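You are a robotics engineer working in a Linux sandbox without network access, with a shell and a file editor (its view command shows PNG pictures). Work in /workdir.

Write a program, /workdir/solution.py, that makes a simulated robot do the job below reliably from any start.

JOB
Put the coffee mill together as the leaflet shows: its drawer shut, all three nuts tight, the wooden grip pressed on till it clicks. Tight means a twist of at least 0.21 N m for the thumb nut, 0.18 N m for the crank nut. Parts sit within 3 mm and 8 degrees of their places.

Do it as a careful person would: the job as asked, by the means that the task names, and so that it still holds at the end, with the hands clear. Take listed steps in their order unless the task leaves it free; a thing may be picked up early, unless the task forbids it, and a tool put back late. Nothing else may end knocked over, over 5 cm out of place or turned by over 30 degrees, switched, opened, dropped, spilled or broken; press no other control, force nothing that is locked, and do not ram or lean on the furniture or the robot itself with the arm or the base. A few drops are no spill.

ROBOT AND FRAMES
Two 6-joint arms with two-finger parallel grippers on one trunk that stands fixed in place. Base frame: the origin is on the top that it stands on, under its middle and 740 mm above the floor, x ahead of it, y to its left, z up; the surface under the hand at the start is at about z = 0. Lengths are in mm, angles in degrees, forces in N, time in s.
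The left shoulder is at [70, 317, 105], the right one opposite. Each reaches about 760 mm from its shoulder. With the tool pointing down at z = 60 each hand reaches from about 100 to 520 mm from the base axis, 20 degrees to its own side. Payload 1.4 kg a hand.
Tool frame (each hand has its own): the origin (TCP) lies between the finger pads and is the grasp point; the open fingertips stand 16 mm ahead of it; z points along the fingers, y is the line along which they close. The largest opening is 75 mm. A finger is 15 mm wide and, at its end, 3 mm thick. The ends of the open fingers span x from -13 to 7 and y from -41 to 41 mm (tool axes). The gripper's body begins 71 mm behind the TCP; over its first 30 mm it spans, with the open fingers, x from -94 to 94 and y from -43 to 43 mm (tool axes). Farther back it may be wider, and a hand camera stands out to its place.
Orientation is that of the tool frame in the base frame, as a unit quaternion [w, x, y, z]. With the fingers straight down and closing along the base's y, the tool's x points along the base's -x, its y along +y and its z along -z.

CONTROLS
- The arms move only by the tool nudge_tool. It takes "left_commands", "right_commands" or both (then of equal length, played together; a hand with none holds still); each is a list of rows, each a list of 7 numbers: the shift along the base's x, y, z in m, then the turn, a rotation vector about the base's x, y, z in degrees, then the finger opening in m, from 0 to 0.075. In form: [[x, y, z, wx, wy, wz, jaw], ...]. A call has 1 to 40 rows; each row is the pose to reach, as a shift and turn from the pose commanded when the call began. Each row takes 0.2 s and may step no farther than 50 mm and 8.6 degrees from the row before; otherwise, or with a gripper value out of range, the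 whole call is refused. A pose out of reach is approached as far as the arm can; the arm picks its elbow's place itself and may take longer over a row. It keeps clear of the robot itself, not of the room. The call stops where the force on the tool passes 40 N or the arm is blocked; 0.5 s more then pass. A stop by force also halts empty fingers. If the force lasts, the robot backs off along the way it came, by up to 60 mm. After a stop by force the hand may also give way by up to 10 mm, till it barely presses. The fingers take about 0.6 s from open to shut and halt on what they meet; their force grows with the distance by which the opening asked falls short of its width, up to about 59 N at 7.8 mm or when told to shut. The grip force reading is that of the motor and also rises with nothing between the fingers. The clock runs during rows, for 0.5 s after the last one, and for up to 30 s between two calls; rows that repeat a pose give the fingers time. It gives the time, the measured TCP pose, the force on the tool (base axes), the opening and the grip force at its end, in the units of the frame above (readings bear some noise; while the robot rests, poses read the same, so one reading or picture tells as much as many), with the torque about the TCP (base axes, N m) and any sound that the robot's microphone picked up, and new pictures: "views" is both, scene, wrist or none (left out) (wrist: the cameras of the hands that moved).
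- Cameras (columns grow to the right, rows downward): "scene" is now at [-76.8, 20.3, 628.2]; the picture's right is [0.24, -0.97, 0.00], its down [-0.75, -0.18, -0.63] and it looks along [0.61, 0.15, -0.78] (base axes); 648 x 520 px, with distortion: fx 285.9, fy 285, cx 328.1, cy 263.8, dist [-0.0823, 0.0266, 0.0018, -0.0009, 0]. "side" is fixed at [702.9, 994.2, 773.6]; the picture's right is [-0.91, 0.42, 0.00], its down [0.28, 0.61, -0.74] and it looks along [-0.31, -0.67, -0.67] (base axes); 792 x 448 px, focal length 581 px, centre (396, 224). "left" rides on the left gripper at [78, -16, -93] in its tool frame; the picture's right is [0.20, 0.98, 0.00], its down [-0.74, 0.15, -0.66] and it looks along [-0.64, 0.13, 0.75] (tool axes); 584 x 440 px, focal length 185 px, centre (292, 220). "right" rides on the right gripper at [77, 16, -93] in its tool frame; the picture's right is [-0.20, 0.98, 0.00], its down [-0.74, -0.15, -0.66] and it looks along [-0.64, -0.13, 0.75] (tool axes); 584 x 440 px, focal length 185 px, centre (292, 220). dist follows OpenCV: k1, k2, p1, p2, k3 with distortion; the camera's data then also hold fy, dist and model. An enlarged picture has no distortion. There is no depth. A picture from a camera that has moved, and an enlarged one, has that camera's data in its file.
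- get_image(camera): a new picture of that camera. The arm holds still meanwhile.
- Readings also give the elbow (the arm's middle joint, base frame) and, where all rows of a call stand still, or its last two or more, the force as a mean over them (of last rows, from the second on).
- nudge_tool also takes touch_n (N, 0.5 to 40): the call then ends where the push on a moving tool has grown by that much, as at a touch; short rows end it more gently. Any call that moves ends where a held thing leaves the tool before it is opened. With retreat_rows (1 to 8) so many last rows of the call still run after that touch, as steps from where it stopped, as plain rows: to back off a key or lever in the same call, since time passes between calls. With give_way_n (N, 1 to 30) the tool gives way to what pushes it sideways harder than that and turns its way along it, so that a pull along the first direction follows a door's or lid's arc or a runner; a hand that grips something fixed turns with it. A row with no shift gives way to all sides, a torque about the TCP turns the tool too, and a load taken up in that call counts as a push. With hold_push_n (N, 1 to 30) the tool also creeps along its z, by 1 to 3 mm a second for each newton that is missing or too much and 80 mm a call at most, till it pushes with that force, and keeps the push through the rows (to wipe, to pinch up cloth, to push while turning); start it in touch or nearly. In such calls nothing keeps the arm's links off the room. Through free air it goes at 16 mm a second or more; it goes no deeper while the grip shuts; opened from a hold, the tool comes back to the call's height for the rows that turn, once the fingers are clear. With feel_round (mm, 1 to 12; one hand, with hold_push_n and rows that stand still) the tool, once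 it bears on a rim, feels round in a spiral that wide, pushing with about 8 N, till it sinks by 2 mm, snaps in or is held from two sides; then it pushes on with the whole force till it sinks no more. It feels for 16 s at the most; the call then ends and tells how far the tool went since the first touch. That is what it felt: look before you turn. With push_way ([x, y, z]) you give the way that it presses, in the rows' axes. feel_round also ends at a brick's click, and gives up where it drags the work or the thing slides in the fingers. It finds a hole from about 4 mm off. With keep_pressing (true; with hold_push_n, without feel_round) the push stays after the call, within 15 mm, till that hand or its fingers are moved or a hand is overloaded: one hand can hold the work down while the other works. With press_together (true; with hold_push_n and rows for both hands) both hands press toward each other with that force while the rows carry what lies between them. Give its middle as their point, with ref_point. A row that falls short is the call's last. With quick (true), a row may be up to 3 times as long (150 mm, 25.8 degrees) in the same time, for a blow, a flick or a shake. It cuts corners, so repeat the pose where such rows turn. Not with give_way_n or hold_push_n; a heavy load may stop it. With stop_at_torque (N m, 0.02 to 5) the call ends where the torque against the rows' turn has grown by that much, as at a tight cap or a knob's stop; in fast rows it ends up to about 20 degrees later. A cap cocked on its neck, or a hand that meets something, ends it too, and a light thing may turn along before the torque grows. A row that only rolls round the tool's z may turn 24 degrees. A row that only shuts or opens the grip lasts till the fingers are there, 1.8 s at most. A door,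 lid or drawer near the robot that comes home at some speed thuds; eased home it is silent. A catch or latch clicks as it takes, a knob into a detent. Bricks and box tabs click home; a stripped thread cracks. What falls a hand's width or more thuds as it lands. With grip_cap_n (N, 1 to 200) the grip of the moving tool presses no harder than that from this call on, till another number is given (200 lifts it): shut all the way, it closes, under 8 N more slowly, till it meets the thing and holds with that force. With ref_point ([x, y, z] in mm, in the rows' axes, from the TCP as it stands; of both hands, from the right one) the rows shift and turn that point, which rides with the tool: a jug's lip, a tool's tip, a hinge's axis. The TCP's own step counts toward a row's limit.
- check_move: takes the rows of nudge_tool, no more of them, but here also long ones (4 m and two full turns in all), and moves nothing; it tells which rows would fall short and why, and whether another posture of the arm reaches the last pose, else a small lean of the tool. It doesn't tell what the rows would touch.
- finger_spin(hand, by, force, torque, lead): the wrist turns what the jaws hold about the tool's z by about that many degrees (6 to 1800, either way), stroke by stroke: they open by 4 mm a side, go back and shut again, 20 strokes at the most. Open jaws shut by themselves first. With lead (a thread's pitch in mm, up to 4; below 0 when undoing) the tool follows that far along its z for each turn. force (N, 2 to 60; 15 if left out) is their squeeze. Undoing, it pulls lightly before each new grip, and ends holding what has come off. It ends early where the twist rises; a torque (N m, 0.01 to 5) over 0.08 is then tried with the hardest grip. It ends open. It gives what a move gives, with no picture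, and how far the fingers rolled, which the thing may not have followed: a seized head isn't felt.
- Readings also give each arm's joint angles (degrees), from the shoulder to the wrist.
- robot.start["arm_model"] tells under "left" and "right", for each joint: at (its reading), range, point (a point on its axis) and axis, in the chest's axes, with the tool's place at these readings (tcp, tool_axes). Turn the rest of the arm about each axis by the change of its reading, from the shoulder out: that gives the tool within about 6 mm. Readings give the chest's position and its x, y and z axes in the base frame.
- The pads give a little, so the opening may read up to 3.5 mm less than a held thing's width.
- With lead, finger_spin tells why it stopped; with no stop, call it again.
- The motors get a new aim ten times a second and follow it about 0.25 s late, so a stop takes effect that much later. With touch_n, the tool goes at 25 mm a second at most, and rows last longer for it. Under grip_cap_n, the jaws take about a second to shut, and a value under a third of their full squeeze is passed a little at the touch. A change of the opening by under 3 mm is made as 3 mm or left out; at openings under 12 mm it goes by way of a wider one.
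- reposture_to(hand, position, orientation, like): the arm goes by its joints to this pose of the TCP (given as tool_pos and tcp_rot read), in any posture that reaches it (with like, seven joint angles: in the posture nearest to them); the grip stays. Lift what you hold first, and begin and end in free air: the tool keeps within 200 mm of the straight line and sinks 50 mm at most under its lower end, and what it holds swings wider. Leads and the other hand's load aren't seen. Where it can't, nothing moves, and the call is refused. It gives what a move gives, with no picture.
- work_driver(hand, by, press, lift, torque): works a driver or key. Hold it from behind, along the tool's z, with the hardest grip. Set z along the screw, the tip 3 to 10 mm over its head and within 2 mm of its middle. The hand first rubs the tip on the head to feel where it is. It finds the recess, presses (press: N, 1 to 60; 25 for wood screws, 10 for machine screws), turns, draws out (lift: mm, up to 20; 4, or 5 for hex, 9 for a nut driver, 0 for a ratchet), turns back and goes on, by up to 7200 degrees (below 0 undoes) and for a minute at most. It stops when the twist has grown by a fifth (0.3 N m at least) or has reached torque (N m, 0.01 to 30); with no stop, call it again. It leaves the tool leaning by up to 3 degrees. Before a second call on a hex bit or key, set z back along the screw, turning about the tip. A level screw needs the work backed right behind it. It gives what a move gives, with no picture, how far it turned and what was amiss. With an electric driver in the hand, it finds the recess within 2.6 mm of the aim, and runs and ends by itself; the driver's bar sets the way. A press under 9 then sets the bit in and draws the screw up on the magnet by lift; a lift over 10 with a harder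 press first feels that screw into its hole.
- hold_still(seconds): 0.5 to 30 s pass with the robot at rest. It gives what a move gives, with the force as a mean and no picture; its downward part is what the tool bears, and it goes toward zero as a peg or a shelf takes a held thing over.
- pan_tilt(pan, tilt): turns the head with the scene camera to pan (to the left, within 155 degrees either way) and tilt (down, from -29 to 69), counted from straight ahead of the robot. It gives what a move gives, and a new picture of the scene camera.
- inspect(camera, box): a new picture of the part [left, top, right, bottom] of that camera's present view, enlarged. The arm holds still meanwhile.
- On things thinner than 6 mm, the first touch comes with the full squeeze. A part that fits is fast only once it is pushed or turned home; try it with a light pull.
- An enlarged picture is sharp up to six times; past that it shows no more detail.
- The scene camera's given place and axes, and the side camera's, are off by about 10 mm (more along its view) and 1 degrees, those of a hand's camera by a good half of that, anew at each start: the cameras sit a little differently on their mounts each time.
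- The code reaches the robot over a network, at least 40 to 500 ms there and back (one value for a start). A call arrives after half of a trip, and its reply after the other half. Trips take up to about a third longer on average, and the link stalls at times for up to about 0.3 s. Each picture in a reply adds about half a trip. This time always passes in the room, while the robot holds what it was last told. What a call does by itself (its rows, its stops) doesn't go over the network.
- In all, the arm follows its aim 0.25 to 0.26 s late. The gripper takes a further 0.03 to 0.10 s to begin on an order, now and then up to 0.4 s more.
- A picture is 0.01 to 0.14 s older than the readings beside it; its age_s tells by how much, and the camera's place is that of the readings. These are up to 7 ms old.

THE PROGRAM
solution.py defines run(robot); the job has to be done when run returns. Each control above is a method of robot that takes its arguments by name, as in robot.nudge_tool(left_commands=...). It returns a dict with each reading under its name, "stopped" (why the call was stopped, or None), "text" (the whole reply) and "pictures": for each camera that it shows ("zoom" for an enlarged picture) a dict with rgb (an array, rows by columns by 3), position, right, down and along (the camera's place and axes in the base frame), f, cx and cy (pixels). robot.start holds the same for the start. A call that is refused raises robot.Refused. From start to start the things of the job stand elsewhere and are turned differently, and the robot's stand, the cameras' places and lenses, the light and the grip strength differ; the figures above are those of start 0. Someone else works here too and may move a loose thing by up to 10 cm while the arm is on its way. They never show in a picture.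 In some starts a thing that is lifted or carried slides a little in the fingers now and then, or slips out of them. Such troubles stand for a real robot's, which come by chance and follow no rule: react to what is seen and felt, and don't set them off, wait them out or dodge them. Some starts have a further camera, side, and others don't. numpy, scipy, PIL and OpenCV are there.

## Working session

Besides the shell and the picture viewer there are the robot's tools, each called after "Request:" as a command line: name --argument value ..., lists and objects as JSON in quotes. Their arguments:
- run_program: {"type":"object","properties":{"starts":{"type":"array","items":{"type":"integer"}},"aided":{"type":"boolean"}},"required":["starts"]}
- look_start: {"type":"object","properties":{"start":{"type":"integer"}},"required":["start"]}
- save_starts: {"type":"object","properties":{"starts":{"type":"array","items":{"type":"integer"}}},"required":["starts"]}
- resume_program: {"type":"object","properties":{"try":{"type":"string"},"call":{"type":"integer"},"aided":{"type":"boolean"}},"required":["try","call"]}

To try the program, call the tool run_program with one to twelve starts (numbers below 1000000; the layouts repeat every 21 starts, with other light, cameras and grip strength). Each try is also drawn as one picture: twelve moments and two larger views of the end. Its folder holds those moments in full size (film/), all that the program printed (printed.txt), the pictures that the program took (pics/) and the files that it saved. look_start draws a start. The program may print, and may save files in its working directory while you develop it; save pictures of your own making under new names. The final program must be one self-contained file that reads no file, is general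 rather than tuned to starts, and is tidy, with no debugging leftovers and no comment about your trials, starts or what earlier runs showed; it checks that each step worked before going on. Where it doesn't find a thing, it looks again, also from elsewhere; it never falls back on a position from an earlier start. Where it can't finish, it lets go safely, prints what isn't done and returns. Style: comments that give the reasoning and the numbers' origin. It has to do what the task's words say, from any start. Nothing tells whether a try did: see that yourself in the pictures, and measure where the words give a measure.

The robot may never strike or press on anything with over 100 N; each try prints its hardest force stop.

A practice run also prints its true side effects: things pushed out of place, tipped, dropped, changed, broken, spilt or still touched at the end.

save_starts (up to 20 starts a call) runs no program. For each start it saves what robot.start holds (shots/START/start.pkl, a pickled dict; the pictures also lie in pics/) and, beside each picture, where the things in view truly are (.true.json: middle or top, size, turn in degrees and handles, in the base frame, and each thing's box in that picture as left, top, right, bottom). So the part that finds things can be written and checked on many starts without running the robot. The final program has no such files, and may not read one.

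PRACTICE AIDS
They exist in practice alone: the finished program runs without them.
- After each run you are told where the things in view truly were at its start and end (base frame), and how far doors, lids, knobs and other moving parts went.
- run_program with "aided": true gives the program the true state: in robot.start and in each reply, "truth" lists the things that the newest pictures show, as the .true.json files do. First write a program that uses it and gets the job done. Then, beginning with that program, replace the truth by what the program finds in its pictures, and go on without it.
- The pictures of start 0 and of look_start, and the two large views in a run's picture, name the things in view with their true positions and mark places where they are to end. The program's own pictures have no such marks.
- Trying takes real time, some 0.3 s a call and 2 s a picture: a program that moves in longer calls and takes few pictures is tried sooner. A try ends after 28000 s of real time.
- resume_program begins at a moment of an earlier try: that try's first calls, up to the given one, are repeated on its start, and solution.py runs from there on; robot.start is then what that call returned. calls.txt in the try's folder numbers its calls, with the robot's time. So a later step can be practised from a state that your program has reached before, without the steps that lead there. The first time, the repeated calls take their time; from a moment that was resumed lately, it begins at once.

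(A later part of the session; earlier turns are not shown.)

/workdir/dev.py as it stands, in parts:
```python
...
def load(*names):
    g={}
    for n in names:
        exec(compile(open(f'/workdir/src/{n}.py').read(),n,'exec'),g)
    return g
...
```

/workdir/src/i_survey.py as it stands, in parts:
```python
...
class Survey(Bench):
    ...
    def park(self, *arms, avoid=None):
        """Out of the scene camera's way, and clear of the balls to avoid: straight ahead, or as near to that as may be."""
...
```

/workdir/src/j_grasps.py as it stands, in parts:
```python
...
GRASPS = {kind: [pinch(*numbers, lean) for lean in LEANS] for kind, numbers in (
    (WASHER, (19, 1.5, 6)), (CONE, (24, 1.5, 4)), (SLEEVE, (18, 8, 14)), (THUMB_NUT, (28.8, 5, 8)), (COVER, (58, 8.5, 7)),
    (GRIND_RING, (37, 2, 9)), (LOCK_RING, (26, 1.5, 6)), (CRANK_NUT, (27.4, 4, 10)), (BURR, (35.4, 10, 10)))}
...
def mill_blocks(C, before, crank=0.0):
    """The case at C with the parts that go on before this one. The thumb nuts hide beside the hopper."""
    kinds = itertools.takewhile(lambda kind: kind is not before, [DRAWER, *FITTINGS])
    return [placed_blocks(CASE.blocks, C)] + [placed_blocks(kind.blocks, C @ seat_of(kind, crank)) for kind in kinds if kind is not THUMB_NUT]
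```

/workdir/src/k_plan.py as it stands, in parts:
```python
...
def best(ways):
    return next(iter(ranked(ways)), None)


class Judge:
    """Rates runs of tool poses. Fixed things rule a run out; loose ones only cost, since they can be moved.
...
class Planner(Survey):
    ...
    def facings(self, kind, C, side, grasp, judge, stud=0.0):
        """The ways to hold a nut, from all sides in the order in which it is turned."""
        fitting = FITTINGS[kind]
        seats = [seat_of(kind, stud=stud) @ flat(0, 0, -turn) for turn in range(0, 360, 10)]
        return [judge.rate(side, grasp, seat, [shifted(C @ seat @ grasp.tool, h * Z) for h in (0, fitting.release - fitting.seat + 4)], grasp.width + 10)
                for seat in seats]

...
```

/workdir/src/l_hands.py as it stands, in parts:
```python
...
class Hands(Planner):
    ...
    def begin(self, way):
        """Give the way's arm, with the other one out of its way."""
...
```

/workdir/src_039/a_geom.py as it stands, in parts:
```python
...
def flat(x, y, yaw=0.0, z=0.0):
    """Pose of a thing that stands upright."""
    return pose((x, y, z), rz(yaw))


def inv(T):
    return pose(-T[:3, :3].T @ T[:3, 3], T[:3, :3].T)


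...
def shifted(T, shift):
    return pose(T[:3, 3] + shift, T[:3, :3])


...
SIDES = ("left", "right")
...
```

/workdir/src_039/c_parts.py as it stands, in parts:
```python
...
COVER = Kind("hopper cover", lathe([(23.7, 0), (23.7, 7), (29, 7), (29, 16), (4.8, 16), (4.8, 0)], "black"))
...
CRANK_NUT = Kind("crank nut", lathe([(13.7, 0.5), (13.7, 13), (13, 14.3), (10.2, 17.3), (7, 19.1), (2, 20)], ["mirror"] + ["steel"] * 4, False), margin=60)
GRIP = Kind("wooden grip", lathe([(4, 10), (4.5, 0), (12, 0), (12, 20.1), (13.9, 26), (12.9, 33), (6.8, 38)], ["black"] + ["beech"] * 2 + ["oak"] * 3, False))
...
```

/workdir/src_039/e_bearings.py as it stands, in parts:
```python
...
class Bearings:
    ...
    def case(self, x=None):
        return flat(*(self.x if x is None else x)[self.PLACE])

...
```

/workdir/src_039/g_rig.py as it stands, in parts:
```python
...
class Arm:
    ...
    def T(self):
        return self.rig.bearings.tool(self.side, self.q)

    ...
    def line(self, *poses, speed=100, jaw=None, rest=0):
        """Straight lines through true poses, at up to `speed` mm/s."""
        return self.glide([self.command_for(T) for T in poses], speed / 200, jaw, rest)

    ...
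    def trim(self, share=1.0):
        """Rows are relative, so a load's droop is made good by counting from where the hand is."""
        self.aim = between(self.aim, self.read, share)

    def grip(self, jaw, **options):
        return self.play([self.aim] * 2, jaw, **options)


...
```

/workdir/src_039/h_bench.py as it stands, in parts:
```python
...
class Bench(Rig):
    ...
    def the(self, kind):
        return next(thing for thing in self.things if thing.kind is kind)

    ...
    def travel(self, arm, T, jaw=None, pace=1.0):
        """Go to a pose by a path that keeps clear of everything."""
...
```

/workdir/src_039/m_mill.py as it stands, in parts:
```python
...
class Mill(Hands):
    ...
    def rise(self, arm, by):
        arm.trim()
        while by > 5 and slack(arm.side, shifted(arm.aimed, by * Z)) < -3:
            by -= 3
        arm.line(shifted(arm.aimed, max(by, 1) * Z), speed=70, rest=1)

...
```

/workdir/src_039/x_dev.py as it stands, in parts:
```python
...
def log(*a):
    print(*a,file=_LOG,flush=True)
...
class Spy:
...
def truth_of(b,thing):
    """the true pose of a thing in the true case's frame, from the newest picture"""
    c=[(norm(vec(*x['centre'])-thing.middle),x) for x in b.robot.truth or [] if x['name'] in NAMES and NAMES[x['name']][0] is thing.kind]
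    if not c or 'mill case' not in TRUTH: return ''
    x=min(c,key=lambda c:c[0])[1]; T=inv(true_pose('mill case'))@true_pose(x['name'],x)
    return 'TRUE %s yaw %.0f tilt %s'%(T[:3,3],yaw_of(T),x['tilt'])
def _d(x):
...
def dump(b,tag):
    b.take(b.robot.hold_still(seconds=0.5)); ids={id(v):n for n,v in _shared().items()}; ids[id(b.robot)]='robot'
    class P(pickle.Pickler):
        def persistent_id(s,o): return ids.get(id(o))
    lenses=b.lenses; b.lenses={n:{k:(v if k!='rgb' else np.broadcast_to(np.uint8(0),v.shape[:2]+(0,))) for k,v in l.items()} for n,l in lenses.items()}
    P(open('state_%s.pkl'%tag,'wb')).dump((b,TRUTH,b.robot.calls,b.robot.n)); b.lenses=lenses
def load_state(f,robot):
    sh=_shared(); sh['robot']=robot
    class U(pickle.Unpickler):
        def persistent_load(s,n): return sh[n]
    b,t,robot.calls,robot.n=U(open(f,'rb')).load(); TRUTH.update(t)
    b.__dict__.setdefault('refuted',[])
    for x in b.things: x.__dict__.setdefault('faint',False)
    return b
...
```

View /workdir/shots/5/pics/000_scene.png

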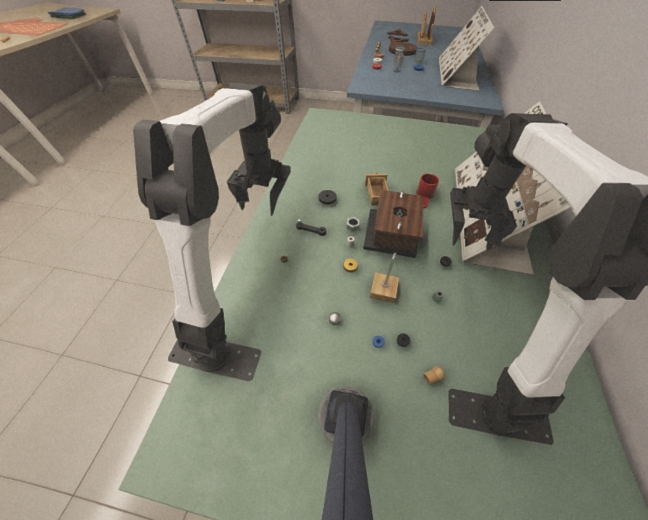

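```bash
cd /workdir && cat > tmp/w1.py <<'E'
import pickle
from tmp.fake import *
L=pickle.load(open('tmp/leaf.pkl','rb')); L[5]=(flat(650.4,-247.5,180),)+tuple(L[5][1:]); pickle.dump(L,open('tmp/leaf.pkl','wb'))
E
./py tmp/w1.py; for s in 86 101 97 98 87 93 105 103 102; do echo $s $(grep "^END \(spindle\|crank\|wooden\|lock\|cone\|hopper c\)" runs/039_start$s/log.txt | sed 's/END //; s/TRUE//; s/  */ /g'); done; ./lg 039_start101 "STEP 17" -s | cut -c1-170 | grep -v "sight_held\|sight_loose"; grep "state" runs/039_start101/log.txt | tail -5
```

```text
86 hopper cover [ 0.5 -0.2 142. ] yaw -66 tilt 1 spindle [ 1.9 -0.4 65. ] yaw -94 tilt 1 wooden grip [ 71.9 -1.5 187. ] yaw 0 tilt 1 lock ring [ 2.7 0.2 170. ] yaw -18 tilt 1 crank nut [ 1.9 -0.4 192. ] yaw 48 tilt 1 crank arm [ 2.4 -0.4 177. ] yaw -1 tilt 1 cone burr
101 crank arm [ 3. 0.4 176. ] yaw -1 tilt 1 spindle [ 1.4 0.5 65. ] yaw -6 tilt 1 wooden grip [ 72.8 -0.2 186. ] yaw 29 tilt 1 cone burr [ 1.4 0.5 93. ] yaw -75 tilt 1 lock ring [ 2.1 -0.2 170. ] yaw -118 tilt 1 crank nut [ 2.8 0.5 192. ] yaw -170 tilt 1 hopper cover [ 1.4 0.5 141. ] yaw 3 tilt 1
97 spindle [ 1.4 0.5 65. ] yaw -3 tilt 1 crank nut [ 2.8 0.5 191. ] yaw 150 tilt 1 hopper cover [ 2.8 0.5 141. ] yaw 179 tilt 1 wooden grip [ 72.8 2.6 186. ] yaw 58 tilt 1 lock ring [ 1.4 0.5 170. ] yaw -28 tilt 1 crank arm [ 3. -0. 176.] yaw 2 tilt 1 cone burr [ 1.4 0.5 93. ] yaw 143 tilt 1
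98 spindle [ 2. -0.5 65. ] yaw -11 tilt 1 lock ring [ 2. -0.5 170. ] yaw 150 tilt 1 hopper cover [ 2. -0.5 141. ] yaw 67 tilt 1 crank nut [ 2.9 0.1 191. ] yaw 136 tilt 1 crank arm [ 2.3 -0.2 176. ] yaw -7 tilt 1 cone burr [ 0.7 -0.2 93. ] yaw -117 tilt 1 wooden grip [ 72.4 -8.6 186. ] yaw -130 tilt 1
87 spindle [ 0.7 0. 65. ] yaw -3 tilt 1 cone burr [-0.3 1. 93. ] yaw -39 tilt 1 hopper cover [ 0.7 1. 141. ] yaw -161 tilt 1 wooden grip [ 71.8 -0.5 186. ] yaw -93 tilt 1 crank arm [ 1.2 0.9 176. ] yaw -1 tilt 1 crank nut [ 1.7 0.1 192. ] yaw 13 tilt 1 lock ring [ 0.7 0. 170. ] yaw 136 tilt 1
93 spindle [ 1.6 0.1 65. ] yaw 84 tilt 1 wooden grip [ 72. -5.2 186. ] yaw -21 tilt 1 crank arm [ 2.3 0.3 176. ] yaw -4 tilt 1 lock ring [ 2.6 0.1 170. ] yaw 85 tilt 1 crank nut [ 2.6 0.1 191. ] yaw -23 tilt 1 cone burr [ 1.6 0.1 93. ] yaw -87 tilt 1 hopper cover [ 1.6 0.1 141. ] yaw -10 tilt 1
105 spindle [ 0.7 0.6 65. ] yaw -6 tilt 1 hopper cover [ 1.5 1.1 141. ] yaw 81 tilt 1 lock ring [ 1.2 -0.3 170. ] yaw -45 tilt 1 crank nut [ 2.1 0.2 191. ] yaw 154 tilt 1 cone burr [ 1.2 -0.3 93. ] yaw 130 tilt 1 crank arm [ 1.7 0.9 177. ] yaw -2 tilt 1 wooden grip [ 72.2 -2. 187. ] yaw -32 tilt 1
103 spindle [ 1.7 -0.1 65. ] yaw -8 tilt 1 lock ring [ 1.7 -0.1 170. ] yaw 111 tilt 1 hopper cover [ 1.7 -0.1 141. ] yaw 38 tilt 1 crank nut [ 2.6 -0.4 192. ] yaw -170 tilt 1 cone burr [ 1.7 -0.1 93. ] yaw -34 tilt 1 wooden grip [ 71.8 -8.4 186. ] yaw -15 tilt 1 crank arm [ 1.8 -0.4 176. ] yaw -7 tilt 1
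102 spindle [ 1.5 -0.9 65. ] yaw 90 tilt 1 hopper cover [ 1.1 -0. 142. ] yaw 174 tilt 1 lock ring [ 1.1 -0. 170. ] yaw 24 tilt 1 wooden grip [ 71.4 4.7 187. ] yaw 77 tilt 1 crank arm [ 1.4 -0.3 177. ] yaw 4 tilt 1 crank nut [ 2.4 -0.6 191. ] yaw -36 tilt 1 cone burr [ 1.5 -0.9 93. ] yaw -49 tilt 1
STEP 17 tighten the crank nut #628 995s cpu 53 real 1340
 sight_seated v144 #630 crank arm scene 1.0 2.0 2.0 5.0 => fit(0.76 n527 s1.9 [ 0.5 -0.4 0.1 2.6 -2.9 -1. ]) TRUE [ 2.3 -0.3 173. ] yaw -1 tilt 4
 > take_thing #630 995s cpu 54 crank nut way(left lean 41 w27 score 18 extra blk [])
 sight_case v148 #640 left 0.5 => None 
 sight_case v149 #641 left 0.5 => None 
 sight_case v150 #642 left 0.6 => None 
 sight_spindle v152 #644 left => [387.4 116.5 206.3] 
 > feel_in #644 1016s cpu 57 left
 sink #649 False [ 0.7 0.1 209.6] -> [ -0.2 2.9 206.5] short 3.1 F [1.3, -0.6, 4.1]
 sink #654 True [ 0.4 1.3 210.2] -> [ 0.4 1.9 203.5] short -0.1 F [2.6, -1.7, 1.3]
 sink #655 True [ 0.4 1.9 203.5] -> [ -0.2 1.7 199.1] short -0.5 F [1.2, 1.1, 1.2]
 sink #656 True [ -0.2 1.7 199.1] -> [ -0.2 1.8 199.1] short 0.5 F [1.8, -0.4, 0.6]
 > reach_crank #657 1034s cpu 57 way(right lean 90 w8 score 19 extra blk [])
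 sight_seated v153 #659 crank arm right 1.0 2.0 2.0 5.0 => fit(0.69 n345 s2.2 [ 0.4 3.1 -0.1 -0.3 0.6 -0.9]) TRUE [ 1.6 0.4 173. ] yaw -1 tilt 4
 > screw #663 1044s cpu 57 crank nut way(left lean 41 w27 score 44 extra 100 blk []) right
 stroke 2 #670 1061s twist 0.07 gap 26.9 turned 0.83 -50 lag [0.1 0.6 0.3] -0.3 z 197.8 [ 0.4 -0.7 -0.6] TRUE [ 2.8 0.5 197. ] yaw 113 tilt 1
 stroke 14 #696 1130s twist 0.08 gap 26.3 turned 4.15 -49 lag [ 0.3 -0.3 -0.4] -0.7 z 194.5 [ 0.7 -0.7 -0.7] TRUE [ 3.5 1.2 194. ] yaw 8 tilt 1
 stroke 23 #720 1195s twist 0.32 gap 26.3 turned 6.64 -49 lag [-0.8 -0.8 -0.3] -1.1 z 192.0 [ 0.3 -0.3 -0.5] 
 !! #723 1202s nudge_tool stopped in row 7 (left hand): the torque grew by the amount asked; the commanded pose is now the measured one ["left joints allow a turn about t
 stroke 24 #724 1202s twist -0.11 gap 26.3 turned 6.72 TIGHT 18 lag [0. 0. 0.] 0.0 z 191.7 [ 0.8 -0.7 0. ] TRUE [ 2.8 0.5 191. ] yaw -166 tilt 1
 !! #727 1207s nudge_tool stopped in row 4 (left hand): the torque grew by the amount asked; the commanded pose is now the measured one ["left joints allow a turn about t
 stroke 25 #728 1207s twist 0.08 gap 26.6 turned 6.75 TIGHT 41 lag [0. 0. 0.] 0.0 z 191.6 [ 2.4 -2.1 0. ] TRUE [ 2.8 1.9 191. ] yaw -172 tilt 1
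 sight_seated v154 #734 crank nut left 1.0 1.0 2.0 1.0 1.0 2.0 => fit(0.61 n182 s2.7 [-1.1 -2. 2. 1.5 1.1 -0.3]) TRUE [ 3.5 1.2 192. ] yaw -171 tilt 1
STEP 18 press the wooden grip on #735 1217s cpu 59 real 2155
 sight_seated v156 #737 crank arm scene 1.0 2.0 2.0 5.0 => fit(0.66 n421 s2.0 [ 0.9 -2.7 -0.9 1.2 -0.7 -3.7]) TRUE [ 3.7 1.7 176. ] yaw -2 tilt 1
 > take_thing #737 1217s cpu 59 wooden grip way(right lean 100 w24 score 20 extra blk [])
 sight_case v161 #749 right 0.5 => None 
 sight_case v162 #750 right 0.5 => None 
 sight_case v163 #751 right 0.6 => None 
 sight_seated v165 #753 crank arm right 1.0 2.0 2.0 5.0 => fit(0.66 n397 s0.8 [ 0.6 -0. -0. -0. 1.4 -0.9]) TRUE [ 3.7 1.7 176. ] yaw -2 tilt 1
 > feel_in #753 1240s cpu 61 right
 sink #759 False [ 70.3 0.1 207. ] -> [ 70.7 0.5 203.4] short 1.7 F [-0.8, 0.0, 2.3]
 sink #762 True [ 72.2 -0.2 207.8] -> [ 72.7 -1. 202.3] short 0.6 F [0.8, -1.1, 0.8]
 sink #763 True [ 72.7 -1. 202.3] -> [ 72.2 -1.1 197.6] short -0.0 F [-0.1, -0.9, 1.2]
 sink #764 True [ 72.2 -1.1 197.6] -> [ 72.8 0.2 193.3] short 0.7 F [0.1, 0.0, 1.5]
 > reach_crank #766 1258s cpu 62 way(right lean 90 w48 score 17 extra blk [])
 sight_seated v166 #768 crank arm right 1.0 2.0 2.0 5.0 => fit(0.78 n242 s1.7 [-2.1 -1.3 -0.7 -0.4 -0.9 1.8]) TRUE [ 3. -0.2 176. ] yaw -0 tilt 1
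 !! #771 1274s nudge_tool None ["right joints allow a turn about the tool's z of: [210.0, -20.0]", 'heard: snap']
STEP 19 see that the drawer is still shut #774 1278s cpu 62 real 2245
 sight_seated v169 #778 drawer scene 2.0 4.0 1.2 2.0 0.3 1.5 => fit(0.77 n156 s0.8 [ 0.4 -0.2 -1.2 0.2 0.3 0.1]) TRUE [ -0.7 -56.3 14. ] yaw -0 tilt 0
ALL DONE #779 1285s
END drawer TRUE [ -0.7 -56.3 14. ] yaw -0 tilt 0
END hopper TRUE [ 0. 0.5 89. ] yaw 180 tilt 0
END crank arm TRUE [ 3. 0.4 176. ] yaw -1 tilt 1
END spindle TRUE [ 1.4 0.5 65. ] yaw -6 tilt 1
END wooden grip TRUE [ 72.8 -0.2 186. ] yaw 29 tilt 1
END cone burr TRUE [ 1.4 0.5 93. ] yaw -75 tilt 1
END grind ring TRUE [ 1.4 0.5 158. ] yaw 177 tilt 1
END lock ring TRUE [ 2.1 -0.2 170. ] yaw -118 tilt 1
END thumb nut TRUE [60.1 -0.2 95. ] yaw -53 tilt 0
END thrust washer TRUE [ 0.7 1.2 85. ] yaw 154 tilt 1
END outer burr TRUE [ 0.7 -0.2 81. ] yaw -61 tilt 0
END thumb nut TRUE [-60.1 -0.2 95. ] yaw -106 tilt 0
END sleeve TRUE [ 1.4 -0.9 115. ] yaw 123 tilt 1
END crank nut TRUE [ 2.8 0.5 192. ] yaw -170 tilt 1
END hopper cover TRUE [ 1.4 0.5 141. ] yaw 3 tilt 1
FINISHED #784 1288s rss 259 cpu 62 real 2256

   state 16 call 581
   state 17 call 628
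   state 18 call 735
   state 19 call 774
   state 20 call 779
```

```bash
cd /workdir && for s in 86 101 97 98 87 93 105 103 102; do echo $s $(grep "^END \(hopper T\|crank nut\|hopper c\|outer\)" runs/039_start$s/log.txt | sort | sed 's/END //; s/TRUE//; s/  */ /g'); done; grep -n "CRANK_THROW *=\|CRANK_THROW,.*=" src/*.py | head -2; sed -n '/^def hopper_mesh/,/^def /p;/^def spindle_mesh/,/^def /p' src/c_parts.py
cat > tmp/x1.py <<'E'

def show(b,tag):
    b.robot.hold_still(seconds=1); b.robot.get_image(camera='scene')
    log(tag,*['%s %s'%(k.name,truth_of(b,b.the(k))[5:]) for k in (CRANK_NUT,GRIP,COVER)])
def run(robot):
    b=load_state('/workdir/runs/039_start101/state_20.pkl',Spy(robot)); show(b,'start')
    C=b.bearings.case(); judge=Judge(b,mill=mill_blocks(C,None,b.crank)[:-2]+mill_blocks(C,None,b.crank)[-1:])
    way=best(w for side in SIDES for grasp in GRASPS[CRANK_NUT][4:] for w in b.facings(CRANK_NUT,C,side,grasp,judge))
    log(_d(way)); arm=b.begin(way); T=C@way.goal@way.grasp.tool
    b.travel(arm,shifted(T,25*Z),way.grasp.opening); arm.trim()
    for dx in (0,-2,-4):
        arm.line(shifted(T,2*C[:3,0]),speed=40,rest=1); arm.grip(0); show(b,'gripped')
        arm.line(shifted(T,dx*C[:3,0]),speed=10,rest=2); show(b,'pushed %d'%dx); log((inv(C)@arm.T@inv(way.grasp.tool))[:3,3],b.robot.last[arm.side+'_force'])
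        arm.grip(way.grasp.opening); show(b,'let go'); b.robot.hold_still(seconds=20); show(b,'later')
    b.rise(arm,25); b.park()
E
./mk tmp/x1.py
```

```text
86 crank nut [ 1.9 -0.4 192. ] yaw 48 tilt 1 hopper [-0.3 -0.8 89. ] yaw 180 tilt 0 hopper cover [ 0.5 -0.2 142. ] yaw -66 tilt 1 outer burr [ 0.5 -0.2 81. ] yaw -58 tilt 0
101 crank nut [ 2.8 0.5 192. ] yaw -170 tilt 1 hopper [ 0. 0.5 89. ] yaw 180 tilt 0 hopper cover [ 1.4 0.5 141. ] yaw 3 tilt 1 outer burr [ 0.7 -0.2 81. ] yaw -61 tilt 0
97 crank nut [ 2.8 0.5 191. ] yaw 150 tilt 1 hopper [ 0.7 1.2 89. ] yaw 180 tilt 0 hopper cover [ 2.8 0.5 141. ] yaw 179 tilt 1 outer burr [ 0.7 -0.2 81. ] yaw 60 tilt 0
98 crank nut [ 2.9 0.1 191. ] yaw 136 tilt 1 hopper [-0.2 -0.8 89. ] yaw -180 tilt 0 hopper cover [ 2. -0.5 141. ] yaw 67 tilt 1 outer burr [ 0.7 -0.2 81. ] yaw -1 tilt 0
87 crank nut [ 1.7 0.1 192. ] yaw 13 tilt 1 hopper [-0.3 2. 89. ] yaw -0 tilt 0 hopper cover [ 0.7 1. 141. ] yaw -161 tilt 1 outer burr [-0.3 1. 81. ] yaw -59 tilt 0
93 crank nut [ 2.6 0.1 191. ] yaw -23 tilt 1 hopper [ 1.5 1.1 89. ] yaw 0 tilt 0 hopper cover [ 1.6 0.1 141. ] yaw -10 tilt 1 outer burr [ 0.6 0. 81. ] yaw 60 tilt 0
105 crank nut [ 2.1 0.2 191. ] yaw 154 tilt 1 hopper [ 0.7 0.6 89. ] yaw -0 tilt 0 hopper cover [ 1.5 1.1 141. ] yaw 81 tilt 1 outer burr [-0.2 0.1 81. ] yaw -120 tilt 0
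103 crank nut [ 2.6 -0.4 192. ] yaw -170 tilt 1 hopper [ 1.3 -1.1 89. ] yaw -180 tilt 0 hopper cover [ 1.7 -0.1 141. ] yaw 38 tilt 1 outer burr [-0.6 -0.4 81. ] yaw 122 tilt 0
102 crank nut [ 2.4 -0.6 191. ] yaw -36 tilt 1 hopper [ 0.5 -1.3 89. ] yaw 180 tilt 0 hopper cover [ 1.1 -0. 142. ] yaw 174 tilt 1 outer burr [ 0.2 -0.4 81. ] yaw 180 tilt 0
src/c_parts.py:11:SPINDLE_IN_BLOCK, CRANK_THROW = 10.0, 70.0
src/j_grasps.py:76:SQUEEZES = [Grasp(48, pose((CRANK_THROW, 0, 26), tool_rot(facing, 90) @ rz(roll)) @ pose((3, 0, -3)), opening=75) for facing in ROUND for roll in (-90, 90)]
def hopper_mesh():
    cup = lathe([(28.9, 0), (28.9, 5.2), (25.1, 5.2), (28.1, 22), (29, 58.3), (25.5, 58.3), (23.5, 20), (20, 0)], "red")
    lug = prism(stadium(20, STUD_OUT, 14.9), 0, 5.2, "red") + lathe([(4.9, 5.2), (4.9, 5.21)], "red", False).at(flat(STUD_OUT, 0))
    return join([cup, lug, lug.at(flat(0, 0, 180))])


def crank_mesh():
def spindle_mesh():
    return join([lathe([(4, 0), (4, 14), (8, 14), (8, 18)], "steel", False, 24),
                 prism(polygon(6, 4, 4, 45), 18, SQUARE_TOP, "steel"),
                 lathe([(3, SQUARE_TOP), (3, SPINDLE_LENGTH - 0.8), (2.2, SPINDLE_LENGTH)], "steel", False, 24)])


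def leaflet_mesh():
```

Request:
resume_program --try "039_start101" --call 779 --aided true

```text
start 101: the program ran to its end; ended at 1393 s after 44 calls; force stops 0; side effects: none; picture: runs/040_start101/film.png
truly, at the start (base frame, mm): mill case middle [383.0, 112.0, 55.0], turned -135.0 degrees; grounds drawer middle [315.0, 375.0, 22.0], turned -156.0 degrees; outer burr middle [663.0, 298.0, 11.0], turned 171.0 degrees; steel spindle middle [303.0, -44.0, 81.0], turned -147.0 degrees; thrust washer middle [222.0, 139.0, 4.0], turned -20.0 degrees; cone burr middle [329.0, -118.0, 11.0], turned 124.0 degrees; spindle sleeve middle [133.0, -2.0, 14.0], turned -58.0 degrees; red hopper middle [493.0, 212.0, 29.0], turned -34.0 degrees; hopper cover middle [529.0, 486.0, 8.0], turned -70.0 degrees; notched grind ring middle [345.0, 244.0, 6.0], turned 58.0 degrees; lock ring middle [410.0, -266.0, 4.0], turned 63.0 degrees; crank arm middle [590.0, 292.0, 14.0], turned 137.0 degrees; thumb nut middle [203.0, -48.0, 8.0], turned 152.0 degrees; thumb nut middle [214.0, 236.0, 8.0], turned -146.0 degrees; crank nut middle [495.0, -58.0, 10.0], turned -68.0 degrees; wooden crank grip middle [395.0, -55.0, 13.0], turned -148.0 degrees
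truly, at the end (base frame, mm): mill case middle [384.0, 112.0, 55.0], turned -135.0 degrees; grounds drawer middle [374.0, 123.0, 36.0], turned -135.0 degrees; outer burr middle [389.0, 106.0, 92.0], turned 164.0 degrees; steel spindle middle [389.0, 105.0, 136.0], turned -142.0 degrees; thrust washer middle [390.0, 105.0, 89.0], turned 18.0 degrees; cone burr middle [389.0, 106.0, 104.0], turned 150.0 degrees; spindle sleeve middle [388.0, 106.0, 129.0], turned -13.0 degrees; red hopper middle [390.0, 106.0, 118.0], turned 45.0 degrees; hopper cover middle [389.0, 106.0, 150.0], turned -132.0 degrees; notched grind ring middle [389.0, 105.0, 164.0], turned 41.0 degrees; lock ring middle [388.0, 105.0, 174.0], turned 107.0 degrees; crank arm middle [363.0, 81.0, 191.0], turned -136.0 degrees; thumb nut middle [432.0, 149.0, 102.0], turned 119.0 degrees; thumb nut middle [347.0, 64.0, 102.0], turned 172.0 degrees; crank nut middle [388.0, 105.0, 202.0], turned 55.0 degrees; wooden crank grip middle [337.0, 56.0, 206.0], turned -107.0 degrees
```

```bash
cd /workdir && cut -c1-220 runs/040_start101/log.txt
```

```text
start crank nut [  2.8   0.5 192. ] yaw -170 tilt 1 wooden grip [ 72.8  -0.2 186. ] yaw 29 tilt 1 hopper cover [  1.4   0.5 141. ] yaw 3 tilt 1
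way(left lean 35 w27 score 20 extra  blk [])
gripped crank nut [  1.4   0.5 192. ] yaw -170 tilt 1 wooden grip [ 72.1  -0.9 187. ] yaw 29 tilt 1 hopper cover [  0.7  -0.2 142. ] yaw 3 tilt 1
pushed 0 crank nut [  1.4   0.5 192. ] yaw -170 tilt 0 wooden grip [ 71.4  -0.2 187. ] yaw 29 tilt 0 hopper cover [  0.    0.5 142. ] yaw 3 tilt 0
[ -0.5  -0.1 190.4] [-1.4, -0.3, -0.2]
let go crank nut [  2.1  -0.2 191. ] yaw -170 tilt 1 wooden grip [ 72.1  -0.9 186. ] yaw 29 tilt 1 hopper cover [  0.7  -0.2 141. ] yaw 3 tilt 1
later crank nut [  2.1  -0.2 191. ] yaw -170 tilt 1 wooden grip [ 72.1  -0.9 186. ] yaw 29 tilt 1 hopper cover [  0.7  -0.2 141. ] yaw 3 tilt 1
gripped crank nut [  0.7  -0.2 192. ] yaw -170 tilt 0 wooden grip [ 71.4  -1.6 187. ] yaw 29 tilt 0 hopper cover [  0.7  -0.2 142. ] yaw 3 tilt 0
pushed -2 crank nut [  0.   -0.9 192. ] yaw -170 tilt 0 wooden grip [ 70.   -1.6 188. ] yaw 29 tilt 0 hopper cover [ -0.7  -0.2 142. ] yaw 3 tilt 0
[ -1.1  -0.1 190.9] [1.0, -1.8, 3.5]
let go crank nut [  2.8   0.5 192. ] yaw -170 tilt 1 wooden grip [ 72.8  -0.2 186. ] yaw 29 tilt 1 hopper cover [  0.7  -0.2 141. ] yaw 3 tilt 1
later crank nut [  2.8   0.5 192. ] yaw -170 tilt 1 wooden grip [ 72.8  -0.2 186. ] yaw 29 tilt 1 hopper cover [  0.7  -0.2 141. ] yaw 3 tilt 1
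gripped crank nut [  1.4   0.5 192. ] yaw -170 tilt 1 wooden grip [ 71.4  -0.2 187. ] yaw 29 tilt 1 hopper cover [  0.    0.5 142. ] yaw 3 tilt 1
pushed -4 crank nut [ -0.7  -0.2 192. ] yaw -170 tilt 0 wooden grip [ 69.3  -0.9 188. ] yaw 28 tilt 0 hopper cover [ -0.7  -0.2 142. ] yaw 3 tilt 0
[ -2.2   0.4 191.3] [-1.0, -0.8, 0.1]
let go crank nut [  2.1  -0.2 192. ] yaw -170 tilt 1 wooden grip [ 72.8  -1.6 186. ] yaw 28 tilt 1 hopper cover [  0.7  -0.2 141. ] yaw 3 tilt 1
later crank nut [  2.1  -0.2 192. ] yaw -170 tilt 1 wooden grip [ 72.8  -1.6 186. ] yaw 28 tilt 1 hopper cover [  0.7  -0.2 141. ] yaw 3 tilt 1
```

```bash
cd /workdir && for s in 99 87 103 86 98 102 93 105 100 97; do echo "== $s"; grep -B4 "TROUBLE" runs/039_start$s/log.txt | grep -v "^--" | awk '/TROUBLE/{ if ($0 ~ /meet the robot|nut is out of reach/) {n=0; next} for(i=0;i<n;i++) print buf[i]; print; n=0; next} {buf[n++]=$0}' | sed 's/  */ /g' | cut -c1-175; done
```

```text
== 99
 sight_loose v57 #126 crank arm scene => fit(0.78 n417 s1.1 [ 1.4 -0.4 -1.3 0. 0.2 -0.1]) 
 sight_loose v58 #127 thumb nut scene => fit(0.64 n228 s0.3 [-0.3 0.5 0.1 -0. -0. -1.1]) 
 > rake #127 190s cpu 29 outer burr way(right lean 48 w0 score -7 extra blk [])
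 sight_loose v59 #129 outer burr right => fit(0.74 n564 s1.8 [ 4.8 0.4 -1.7 0.1 0.1 16.8]) 
 TROUBLE #129 199s the outer burr has been moved ['fit', 'put_on', 'fetch', 'shift', 'w', 'rake', 'approach']
 sight_loose v63 #136 outer burr right => fit(0.67 n559 s1.3 [-1.7 -0.9 0.5 -0.3 0. -0.9]) 
 sight_loose v64 #142 outer burr right => fit(0.66 n559 s1.3 [-7.6 2.9 0.7 -0.2 -0.1 -0. ]) 
 > take_thing #142 218s cpu 33 outer burr way(right lean 47 w35 score 11 extra blk [])
 sight_loose v65 #144 outer burr right => fit(0.64 n553 s1.0 [-0.8 -4.2 -0.9 0.1 0.1 1.7]) 
 TROUBLE #147 228s the fingers meet something ['fit', 'put_on', 'fetch', 'w', 'take_thing', 'come_in']
 sight_loose v67 #151 hopper cover scene => fit(0.82 n309 s1.3 [ 2.3 -0.7 -1.9 0.1 0.2 0.2]) 
 sight_loose v68 #152 crank arm scene => fit(0.79 n435 s1.1 [ 1.5 -0.2 -1.3 0. 0.2 0. ]) 
 > take_thing #152 230s cpu 34 outer burr way(right lean 47 w35 score 3 extra blk [])
 sight_loose v69 #154 outer burr right => fit(0.67 n542 s1.8 [-3. 0.7 0.2 -0.2 0.3 -1. ]) 
 TROUBLE #157 240s the fingers meet something ['fit', 'put_on', 'fetch', 'w', 'take_thing', 'come_in']
== 87
 sight_held v54 #100 left => fit(0.60 n197 s0.6 [-0.1 -0. 0.1 0. -0.2 0.2]) 
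 sink #102 True [-168.8 24.6 5.1] -> [-168.4 23.7 0.2] short -0.3 F [-0.6, -0.6, 1.0]
 > take_thing #106 161s cpu 26 drawer way(left lean 15 w10 score 13 extra blk [])
 sight_loose v55 #108 drawer left => fit(0.67 n319 s2.5 [ 0.2 3.4 -2.3 0.1 0.1 1.1]) 
 TROUBLE #108 165s the drawer has been moved ['insert_drawer', 'fetch', 'w', 'take_thing', 'approach']
 > take_thing #202 304s cpu 39 thrust washer way(left lean 35 w19 score 8 extra blk [])
 sight_loose v86 #206 thrust washer left => fit(0.69 n410 s2.0 [-1.4 -3. 1.2 -0.3 0.2 1.7]) 
 !! #207 314s nudge_tool None ["left hand out of reach, approached as far as the arm can: row 5 (row 5: the arm would meet the robot's body; short by 8.0 mm and 0.0 degrees)",
 TROUBLE #208 315s the fingers meet something ['fit', 'put_on', 'fetch', 'w', 'take_thing', 'come_in']
 > take_thing #214 317s cpu 40 thrust washer way(left lean 28 w19 score 10 extra blk [])
 sight_loose v89 #218 thrust washer left => fit(0.75 n435 s1.3 [ 1.5 0.6 0.7 -0.1 -0.2 2.3]) 
 TROUBLE #221 332s the fingers meet something ['fit', 'put_on', 'fetch', 'w', 'take_thing', 'come_in']
== 103
 > take_thing #280 474s cpu 43 sleeve way(right lean 35 w18 score 10 extra blk [])
 sight_loose v102 #285 sleeve right => fit(0.71 n483 s2.2 [-5.1 -0.1 5.5 0.7 0. 0.3]) 
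 !! #286 491s nudge_tool None ["right hand out of reach, approached as far as the arm can: row 4 (row 4: the arm would meet the robot's body; short by 5.0 mm and 0.0 degrees)"
 TROUBLE #287 493s the fingers meet something ['fit', 'put_on', 'fetch', 'w', 'take_thing', 'come_in']
 > take_thing #293 495s cpu 44 sleeve way(right lean 47 w18 score 4 extra blk [])
 sight_loose v107 #297 sleeve right => fit(0.68 n479 s2.0 [ 0.8 -0.6 5.8 0.6 0.4 0.5]) 
 !! #298 504s nudge_tool None ["right hand out of reach, approached as far as the arm can: row 5 (row 5: the arm would meet the robot's body; short by 5.0 mm and 0.0 degrees)"
 !! #299 505s nudge_tool None ["right hand out of reach, approached as far as the arm can: row 1 (row 1: the arm would meet the robot's body; short by 4.0 mm and 0.0 degrees)"
 TROUBLE #300 507s the fingers meet something ['fit', 'put_on', 'fetch', 'w', 'take_thing', 'come_in']
 > take_thing #308 509s cpu 46 sleeve way(right lean 35 w18 score -2 extra blk [])
 sight_loose v112 #312 sleeve right => fit(0.82 n492 s3.5 [-2.2 0.7 5.6 0.8 1.5 -0.9]) 
 !! #313 519s nudge_tool None ["right hand out of reach, approached as far as the arm can: row 5 (row 5: the arm would meet the robot's body; short by 5.0 mm and 0.0 degrees)"
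 TROUBLE #314 520s the fingers meet something ['fit', 'put_on', 'fetch', 'w', 'take_thing', 'come_in']
 FOUND sleeve [ 69.4 -19.7 13.5] 0 v123
 > take_thing #328 536s cpu 48 sleeve way(right lean 47 w18 score -2 extra blk [])
 sight_loose v124 #332 sleeve right => None 
 > forget #332 544s cpu 49 sleeve
 TROUBLE #332 544s the sleeve isn't where it was ['fit', 'put_on', 'fetch', 'w', 'take_thing', 'approach']
== 86
 sink #186 True [ 21.6 -340.1 3.4] -> [ 22.1 -340.3 -0.5] short -1.0 F [-1.7, -0.3, 1.1]
 > slide_case #188 303s cpu 36 way(right lean 30 w41 score 18 extra blk [])
 sight_case v80 #191 right 0.5 => fit(0.72 n177 s2.9 [-1.3 0.6 -1.1 -0.2 0.1 0.3]) 
 !! #200 322s nudge_tool stopped in row 3 (right hand): the held thing left the tool; the commanded pose is now the measured one ["right joints allow a turn about the tool's z
 TROUBLE #203 326s stopped in row 3 (right hand): the held thing left the tool; the commanded pose is now the measured one ['place_case', 'w', 'slide_case', 'play']
 sight_loose v167 #666 hopper cover left => fit(0.75 n457 s0.6 [-2.4 -2.4 0.1 -0. -0. 0.1]) 
 sight_loose v168 #674 hopper cover left => fit(0.75 n487 s1.0 [ 5.4 -1.2 0.2 -0.1 -0.1 7.8]) 
 > take_thing #674 1112s cpu 74 hopper cover way(right lean 47 w58 score 4 extra blk [])
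 sight_loose v169 #677 hopper cover right => fit(0.61 n505 s1.5 [-0.9 -2.5 -5.1 -0.3 -0.3 1.9]) 
 TROUBLE #680 1127s the fingers meet something ['fit', 'put_on', 'fetch', 'w', 'take_thing', 'come_in']
 sink #1002 True [ 68.9 -2. 209.7] -> [ 69.2 -2. 204.6] short 0.8 F [-0.9, -0.4, 1.9]
 sink #1003 False [ 69.2 -2. 204.6] -> [ 66.6 -1.3 204.5] short 4.6 F [-1.4, 0.6, 1.2]
 sink #1006 True [ 72.5 -2.1 209.4] -> [ 71.8 -1.2 204.6] short 0.8 F [-1.3, -0.9, 1.8]
 sink #1007 False [ 71.8 -1.2 204.6] -> [ 71.3 -0.6 204.4] short 4.5 F [-1.5, -0.6, 2.1]
 TROUBLE #1008 1670s the wooden grip doesn't go on ['fit_grip', 'put_on', 'w', 'feel_in']
== 98
 sight_loose v107 #317 hopper left => fit(0.77 n203 s1.9 [-0.5 1.2 -2.5 0.1 -0. 0.5]) 
 sight_loose v108 #323 hopper left => fit(0.81 n214 s2.4 [13.7 -1.9 -1.4 0. -0.3 6.7]) 
 > rake #323 519s cpu 46 hopper way(left lean 61 w0 score -18 extra blk [])
 sight_loose v109 #325 hopper left => fit(0.79 n250 s1.1 [ 7.9 -4. -0.3 0.2 0. -0.4]) 
 TROUBLE #325 522s a pose is out of reach ['fit', 'put_on', 'fetch', 'shift', 'w', 'rake', 'line', 'command_for']
 sight_loose v156 #633 hopper cover right => fit(0.76 n496 s3.8 [ 5.3 1.7 -3.7 -0.3 -0.2 2.7]) 
 sight_loose v157 #641 hopper cover right => fit(0.78 n285 s3.3 [ 5.6 0.7 -2.9 -0.3 -0.3 4.1]) 
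 > take_thing #641 1160s cpu 74 hopper cover way(right lean 50 w58 score 3 extra blk [])
 sight_loose v158 #643 hopper cover right => fit(0.63 n509 s3.5 [ 6.3 2.7 -2.6 -0.1 -0.4 -1. ]) 
 TROUBLE #643 1164s a pose is out of reach ['fit', 'put_on', 'fetch', 'w', 'take_thing', 'come_in', 'line', 'command_for']
== 102
 sight_held v45 #78 left => fit(0.49 n479 s0.2 [ 0. 0. -0. -0. 0. 0.1]) 
 sink #81 False [-78.7 347.9 6.9] -> [-79.3 347.6 1.9] short 1.4 F [-0.7, -0.1, 0.3]
 > take_thing #83 147s cpu 21 drawer way(left lean 55 w18 score -7 extra blk [])
 sight_loose v46 #85 drawer left => fit(0.57 n365 s2.3 [ 3.2 -3.9 3.3 -0. -0.2 -0.7]) 
 TROUBLE #85 151s a pose is out of reach ['insert_drawer', 'fetch', 'shift', 'w', 'take_thing', 'come_in', 'line', 'command_for']
STEP 8 put the cone burr on #275 523s cpu 47 real 517
 sight_loose v100 #277 crank arm scene => fit(0.83 n484 s0.6 [ 0.6 0.1 -0.4 -0.1 0.1 0. ]) 
 > take_thing #277 523s cpu 48 cone burr way(right lean 35 w24 score 20 extra blk [])
 sight_loose v101 #279 cone burr right => fit(0.46 n183 s3.7 [ -5.1 -0.1 -10.9 -0.2 0. 3.1]) 
 TROUBLE #279 531s the cone burr has been moved ['fit', 'put_on', 'fetch', 'w', 'take_thing', 'approach']
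 sink #693 True [ 1.9 1.4 195.8] -> [ 1.5 0.9 190.9] short 0.2 F [3.4, -1.7, 2.3]
 sink #694 False [ 1.5 0.9 190.9] -> [ -0.1 1.1 189.9] short 2.7 F [2.5, -1.1, 2.6]
 sink #701 True [ 3.3 2.6 197.3] -> [ 3.4 2.3 189.8] short -0.9 F [1.3, -2.8, 1.7]
 sink #702 False [ 3.4 2.3 189.8] -> [ 3.5 1.4 189.6] short 2.6 F [-4.6, 3.8, -4.7]
 TROUBLE #704 1430s a pose is out of reach ['fit_crank', 'fit', 'put_on', 'w', 'feel_in', 'line', 'command_for']
== 93
 sight_case v57 #130 left 0.5 => fit(0.75 n166 s3.3 [-1.1 0.5 -1.2 0.3 0.2 0. ]) 
 sight_seated v58 #131 drawer left 2.0 4.0 1.2 2.0 0.3 1.5 => fit(0.64 n337 s0.7 [-1.4 0.9 0.1 0.1 0.8 0. ]) TRUE [ -1.3 -117.6 9. ] yaw -0 tilt 4
 sight_case v59 #140 left 0.5 => fit(0.77 n194 s2.6 [ 0.5 -0.4 1.2 -0.1 -0.1 -0.1]) 
 sight_seated v60 #141 drawer left 2.0 4.0 1.2 2.0 0.3 1.5 => fit(0.70 n170 s2.0 [-6.4 -0.1 1.6 -0.2 -1. -0.4]) TRUE [ 0.1 -62.5 14. ] yaw 0 tilt 0
 TROUBLE #141 229s the drawer isn't home ['shut_drawer']
== 105
 sight_seated v60 #111 drawer left 2.0 18.0 1.2 2.0 0.3 1.5 => None TRUE [ 0.3 -56.3 14. ] yaw -0 tilt 0
 sight_case v61 #112 scene 0.5 => fit(0.65 n229 s0.7 [ 0.2 -0.3 -0.1 0. 0. -0.2]) 
 sight_seated v62 #113 drawer scene 2.0 4.0 1.2 2.0 0.3 1.5 => None TRUE [ 0.3 -56.3 14. ] yaw -0 tilt 0
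 sight_seated v63 #114 drawer scene 2.0 18.0 1.2 2.0 0.3 1.5 => None TRUE [ 0.3 -56.3 14. ] yaw -0 tilt 0
 TROUBLE #114 142s the drawer isn't home ['shut_drawer']
== 100
 > feel_in #291 481s cpu 44 left
 sink #295 True [ -0.2 -0. 112.6] -> [ -1.2 -0.2 105. ] short -1.0 F [-1.1, -0.2, 0.0]
 sink #296 True [ -1.2 -0.2 105. ] -> [ 0.1 -0.3 101.6] short -0.3 F [2.4, -0.2, -0.7]
 sink #297 False [ 0.1 -0.3 101.6] -> [ 0.1 1.9 94.7] short 5.6 F [-5.7, 3.9, 10.2]
 TROUBLE #298 499s the hopper sticks on its way ['fit', 'put_on', 'w', 'feel_in']
== 97
 sight_seated v160 #690 crank arm scene 1.0 2.0 2.0 5.0 => fit(0.72 n416 s0.1 [ 0.1 0. -0. 0. 0.1 -0. ]) TRUE [ 1.6 -0.2 177. ] yaw -0 tilt 1
 > take_thing #690 1222s cpu 65 wooden grip way(left lean 86 w38 score 0 extra blk [])
 sight_loose v161 #694 wooden grip left => fit(0.76 n575 s1.7 [-3.9 -3.2 0.7 0.1 0.2 1. ]) 
 !! #695 1233s nudge_tool stopped in row 1 (left hand): the arm was blocked (arm near the robot's body); the commanded pose is now the measured one ["left joints allow a turn 
 TROUBLE #695 1233s stopped in row 1 (left hand): the arm was blocked (arm near the robot's body); the commanded pose is now the measured one ['fit_grip', 'put_on', 'fetch', '
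```

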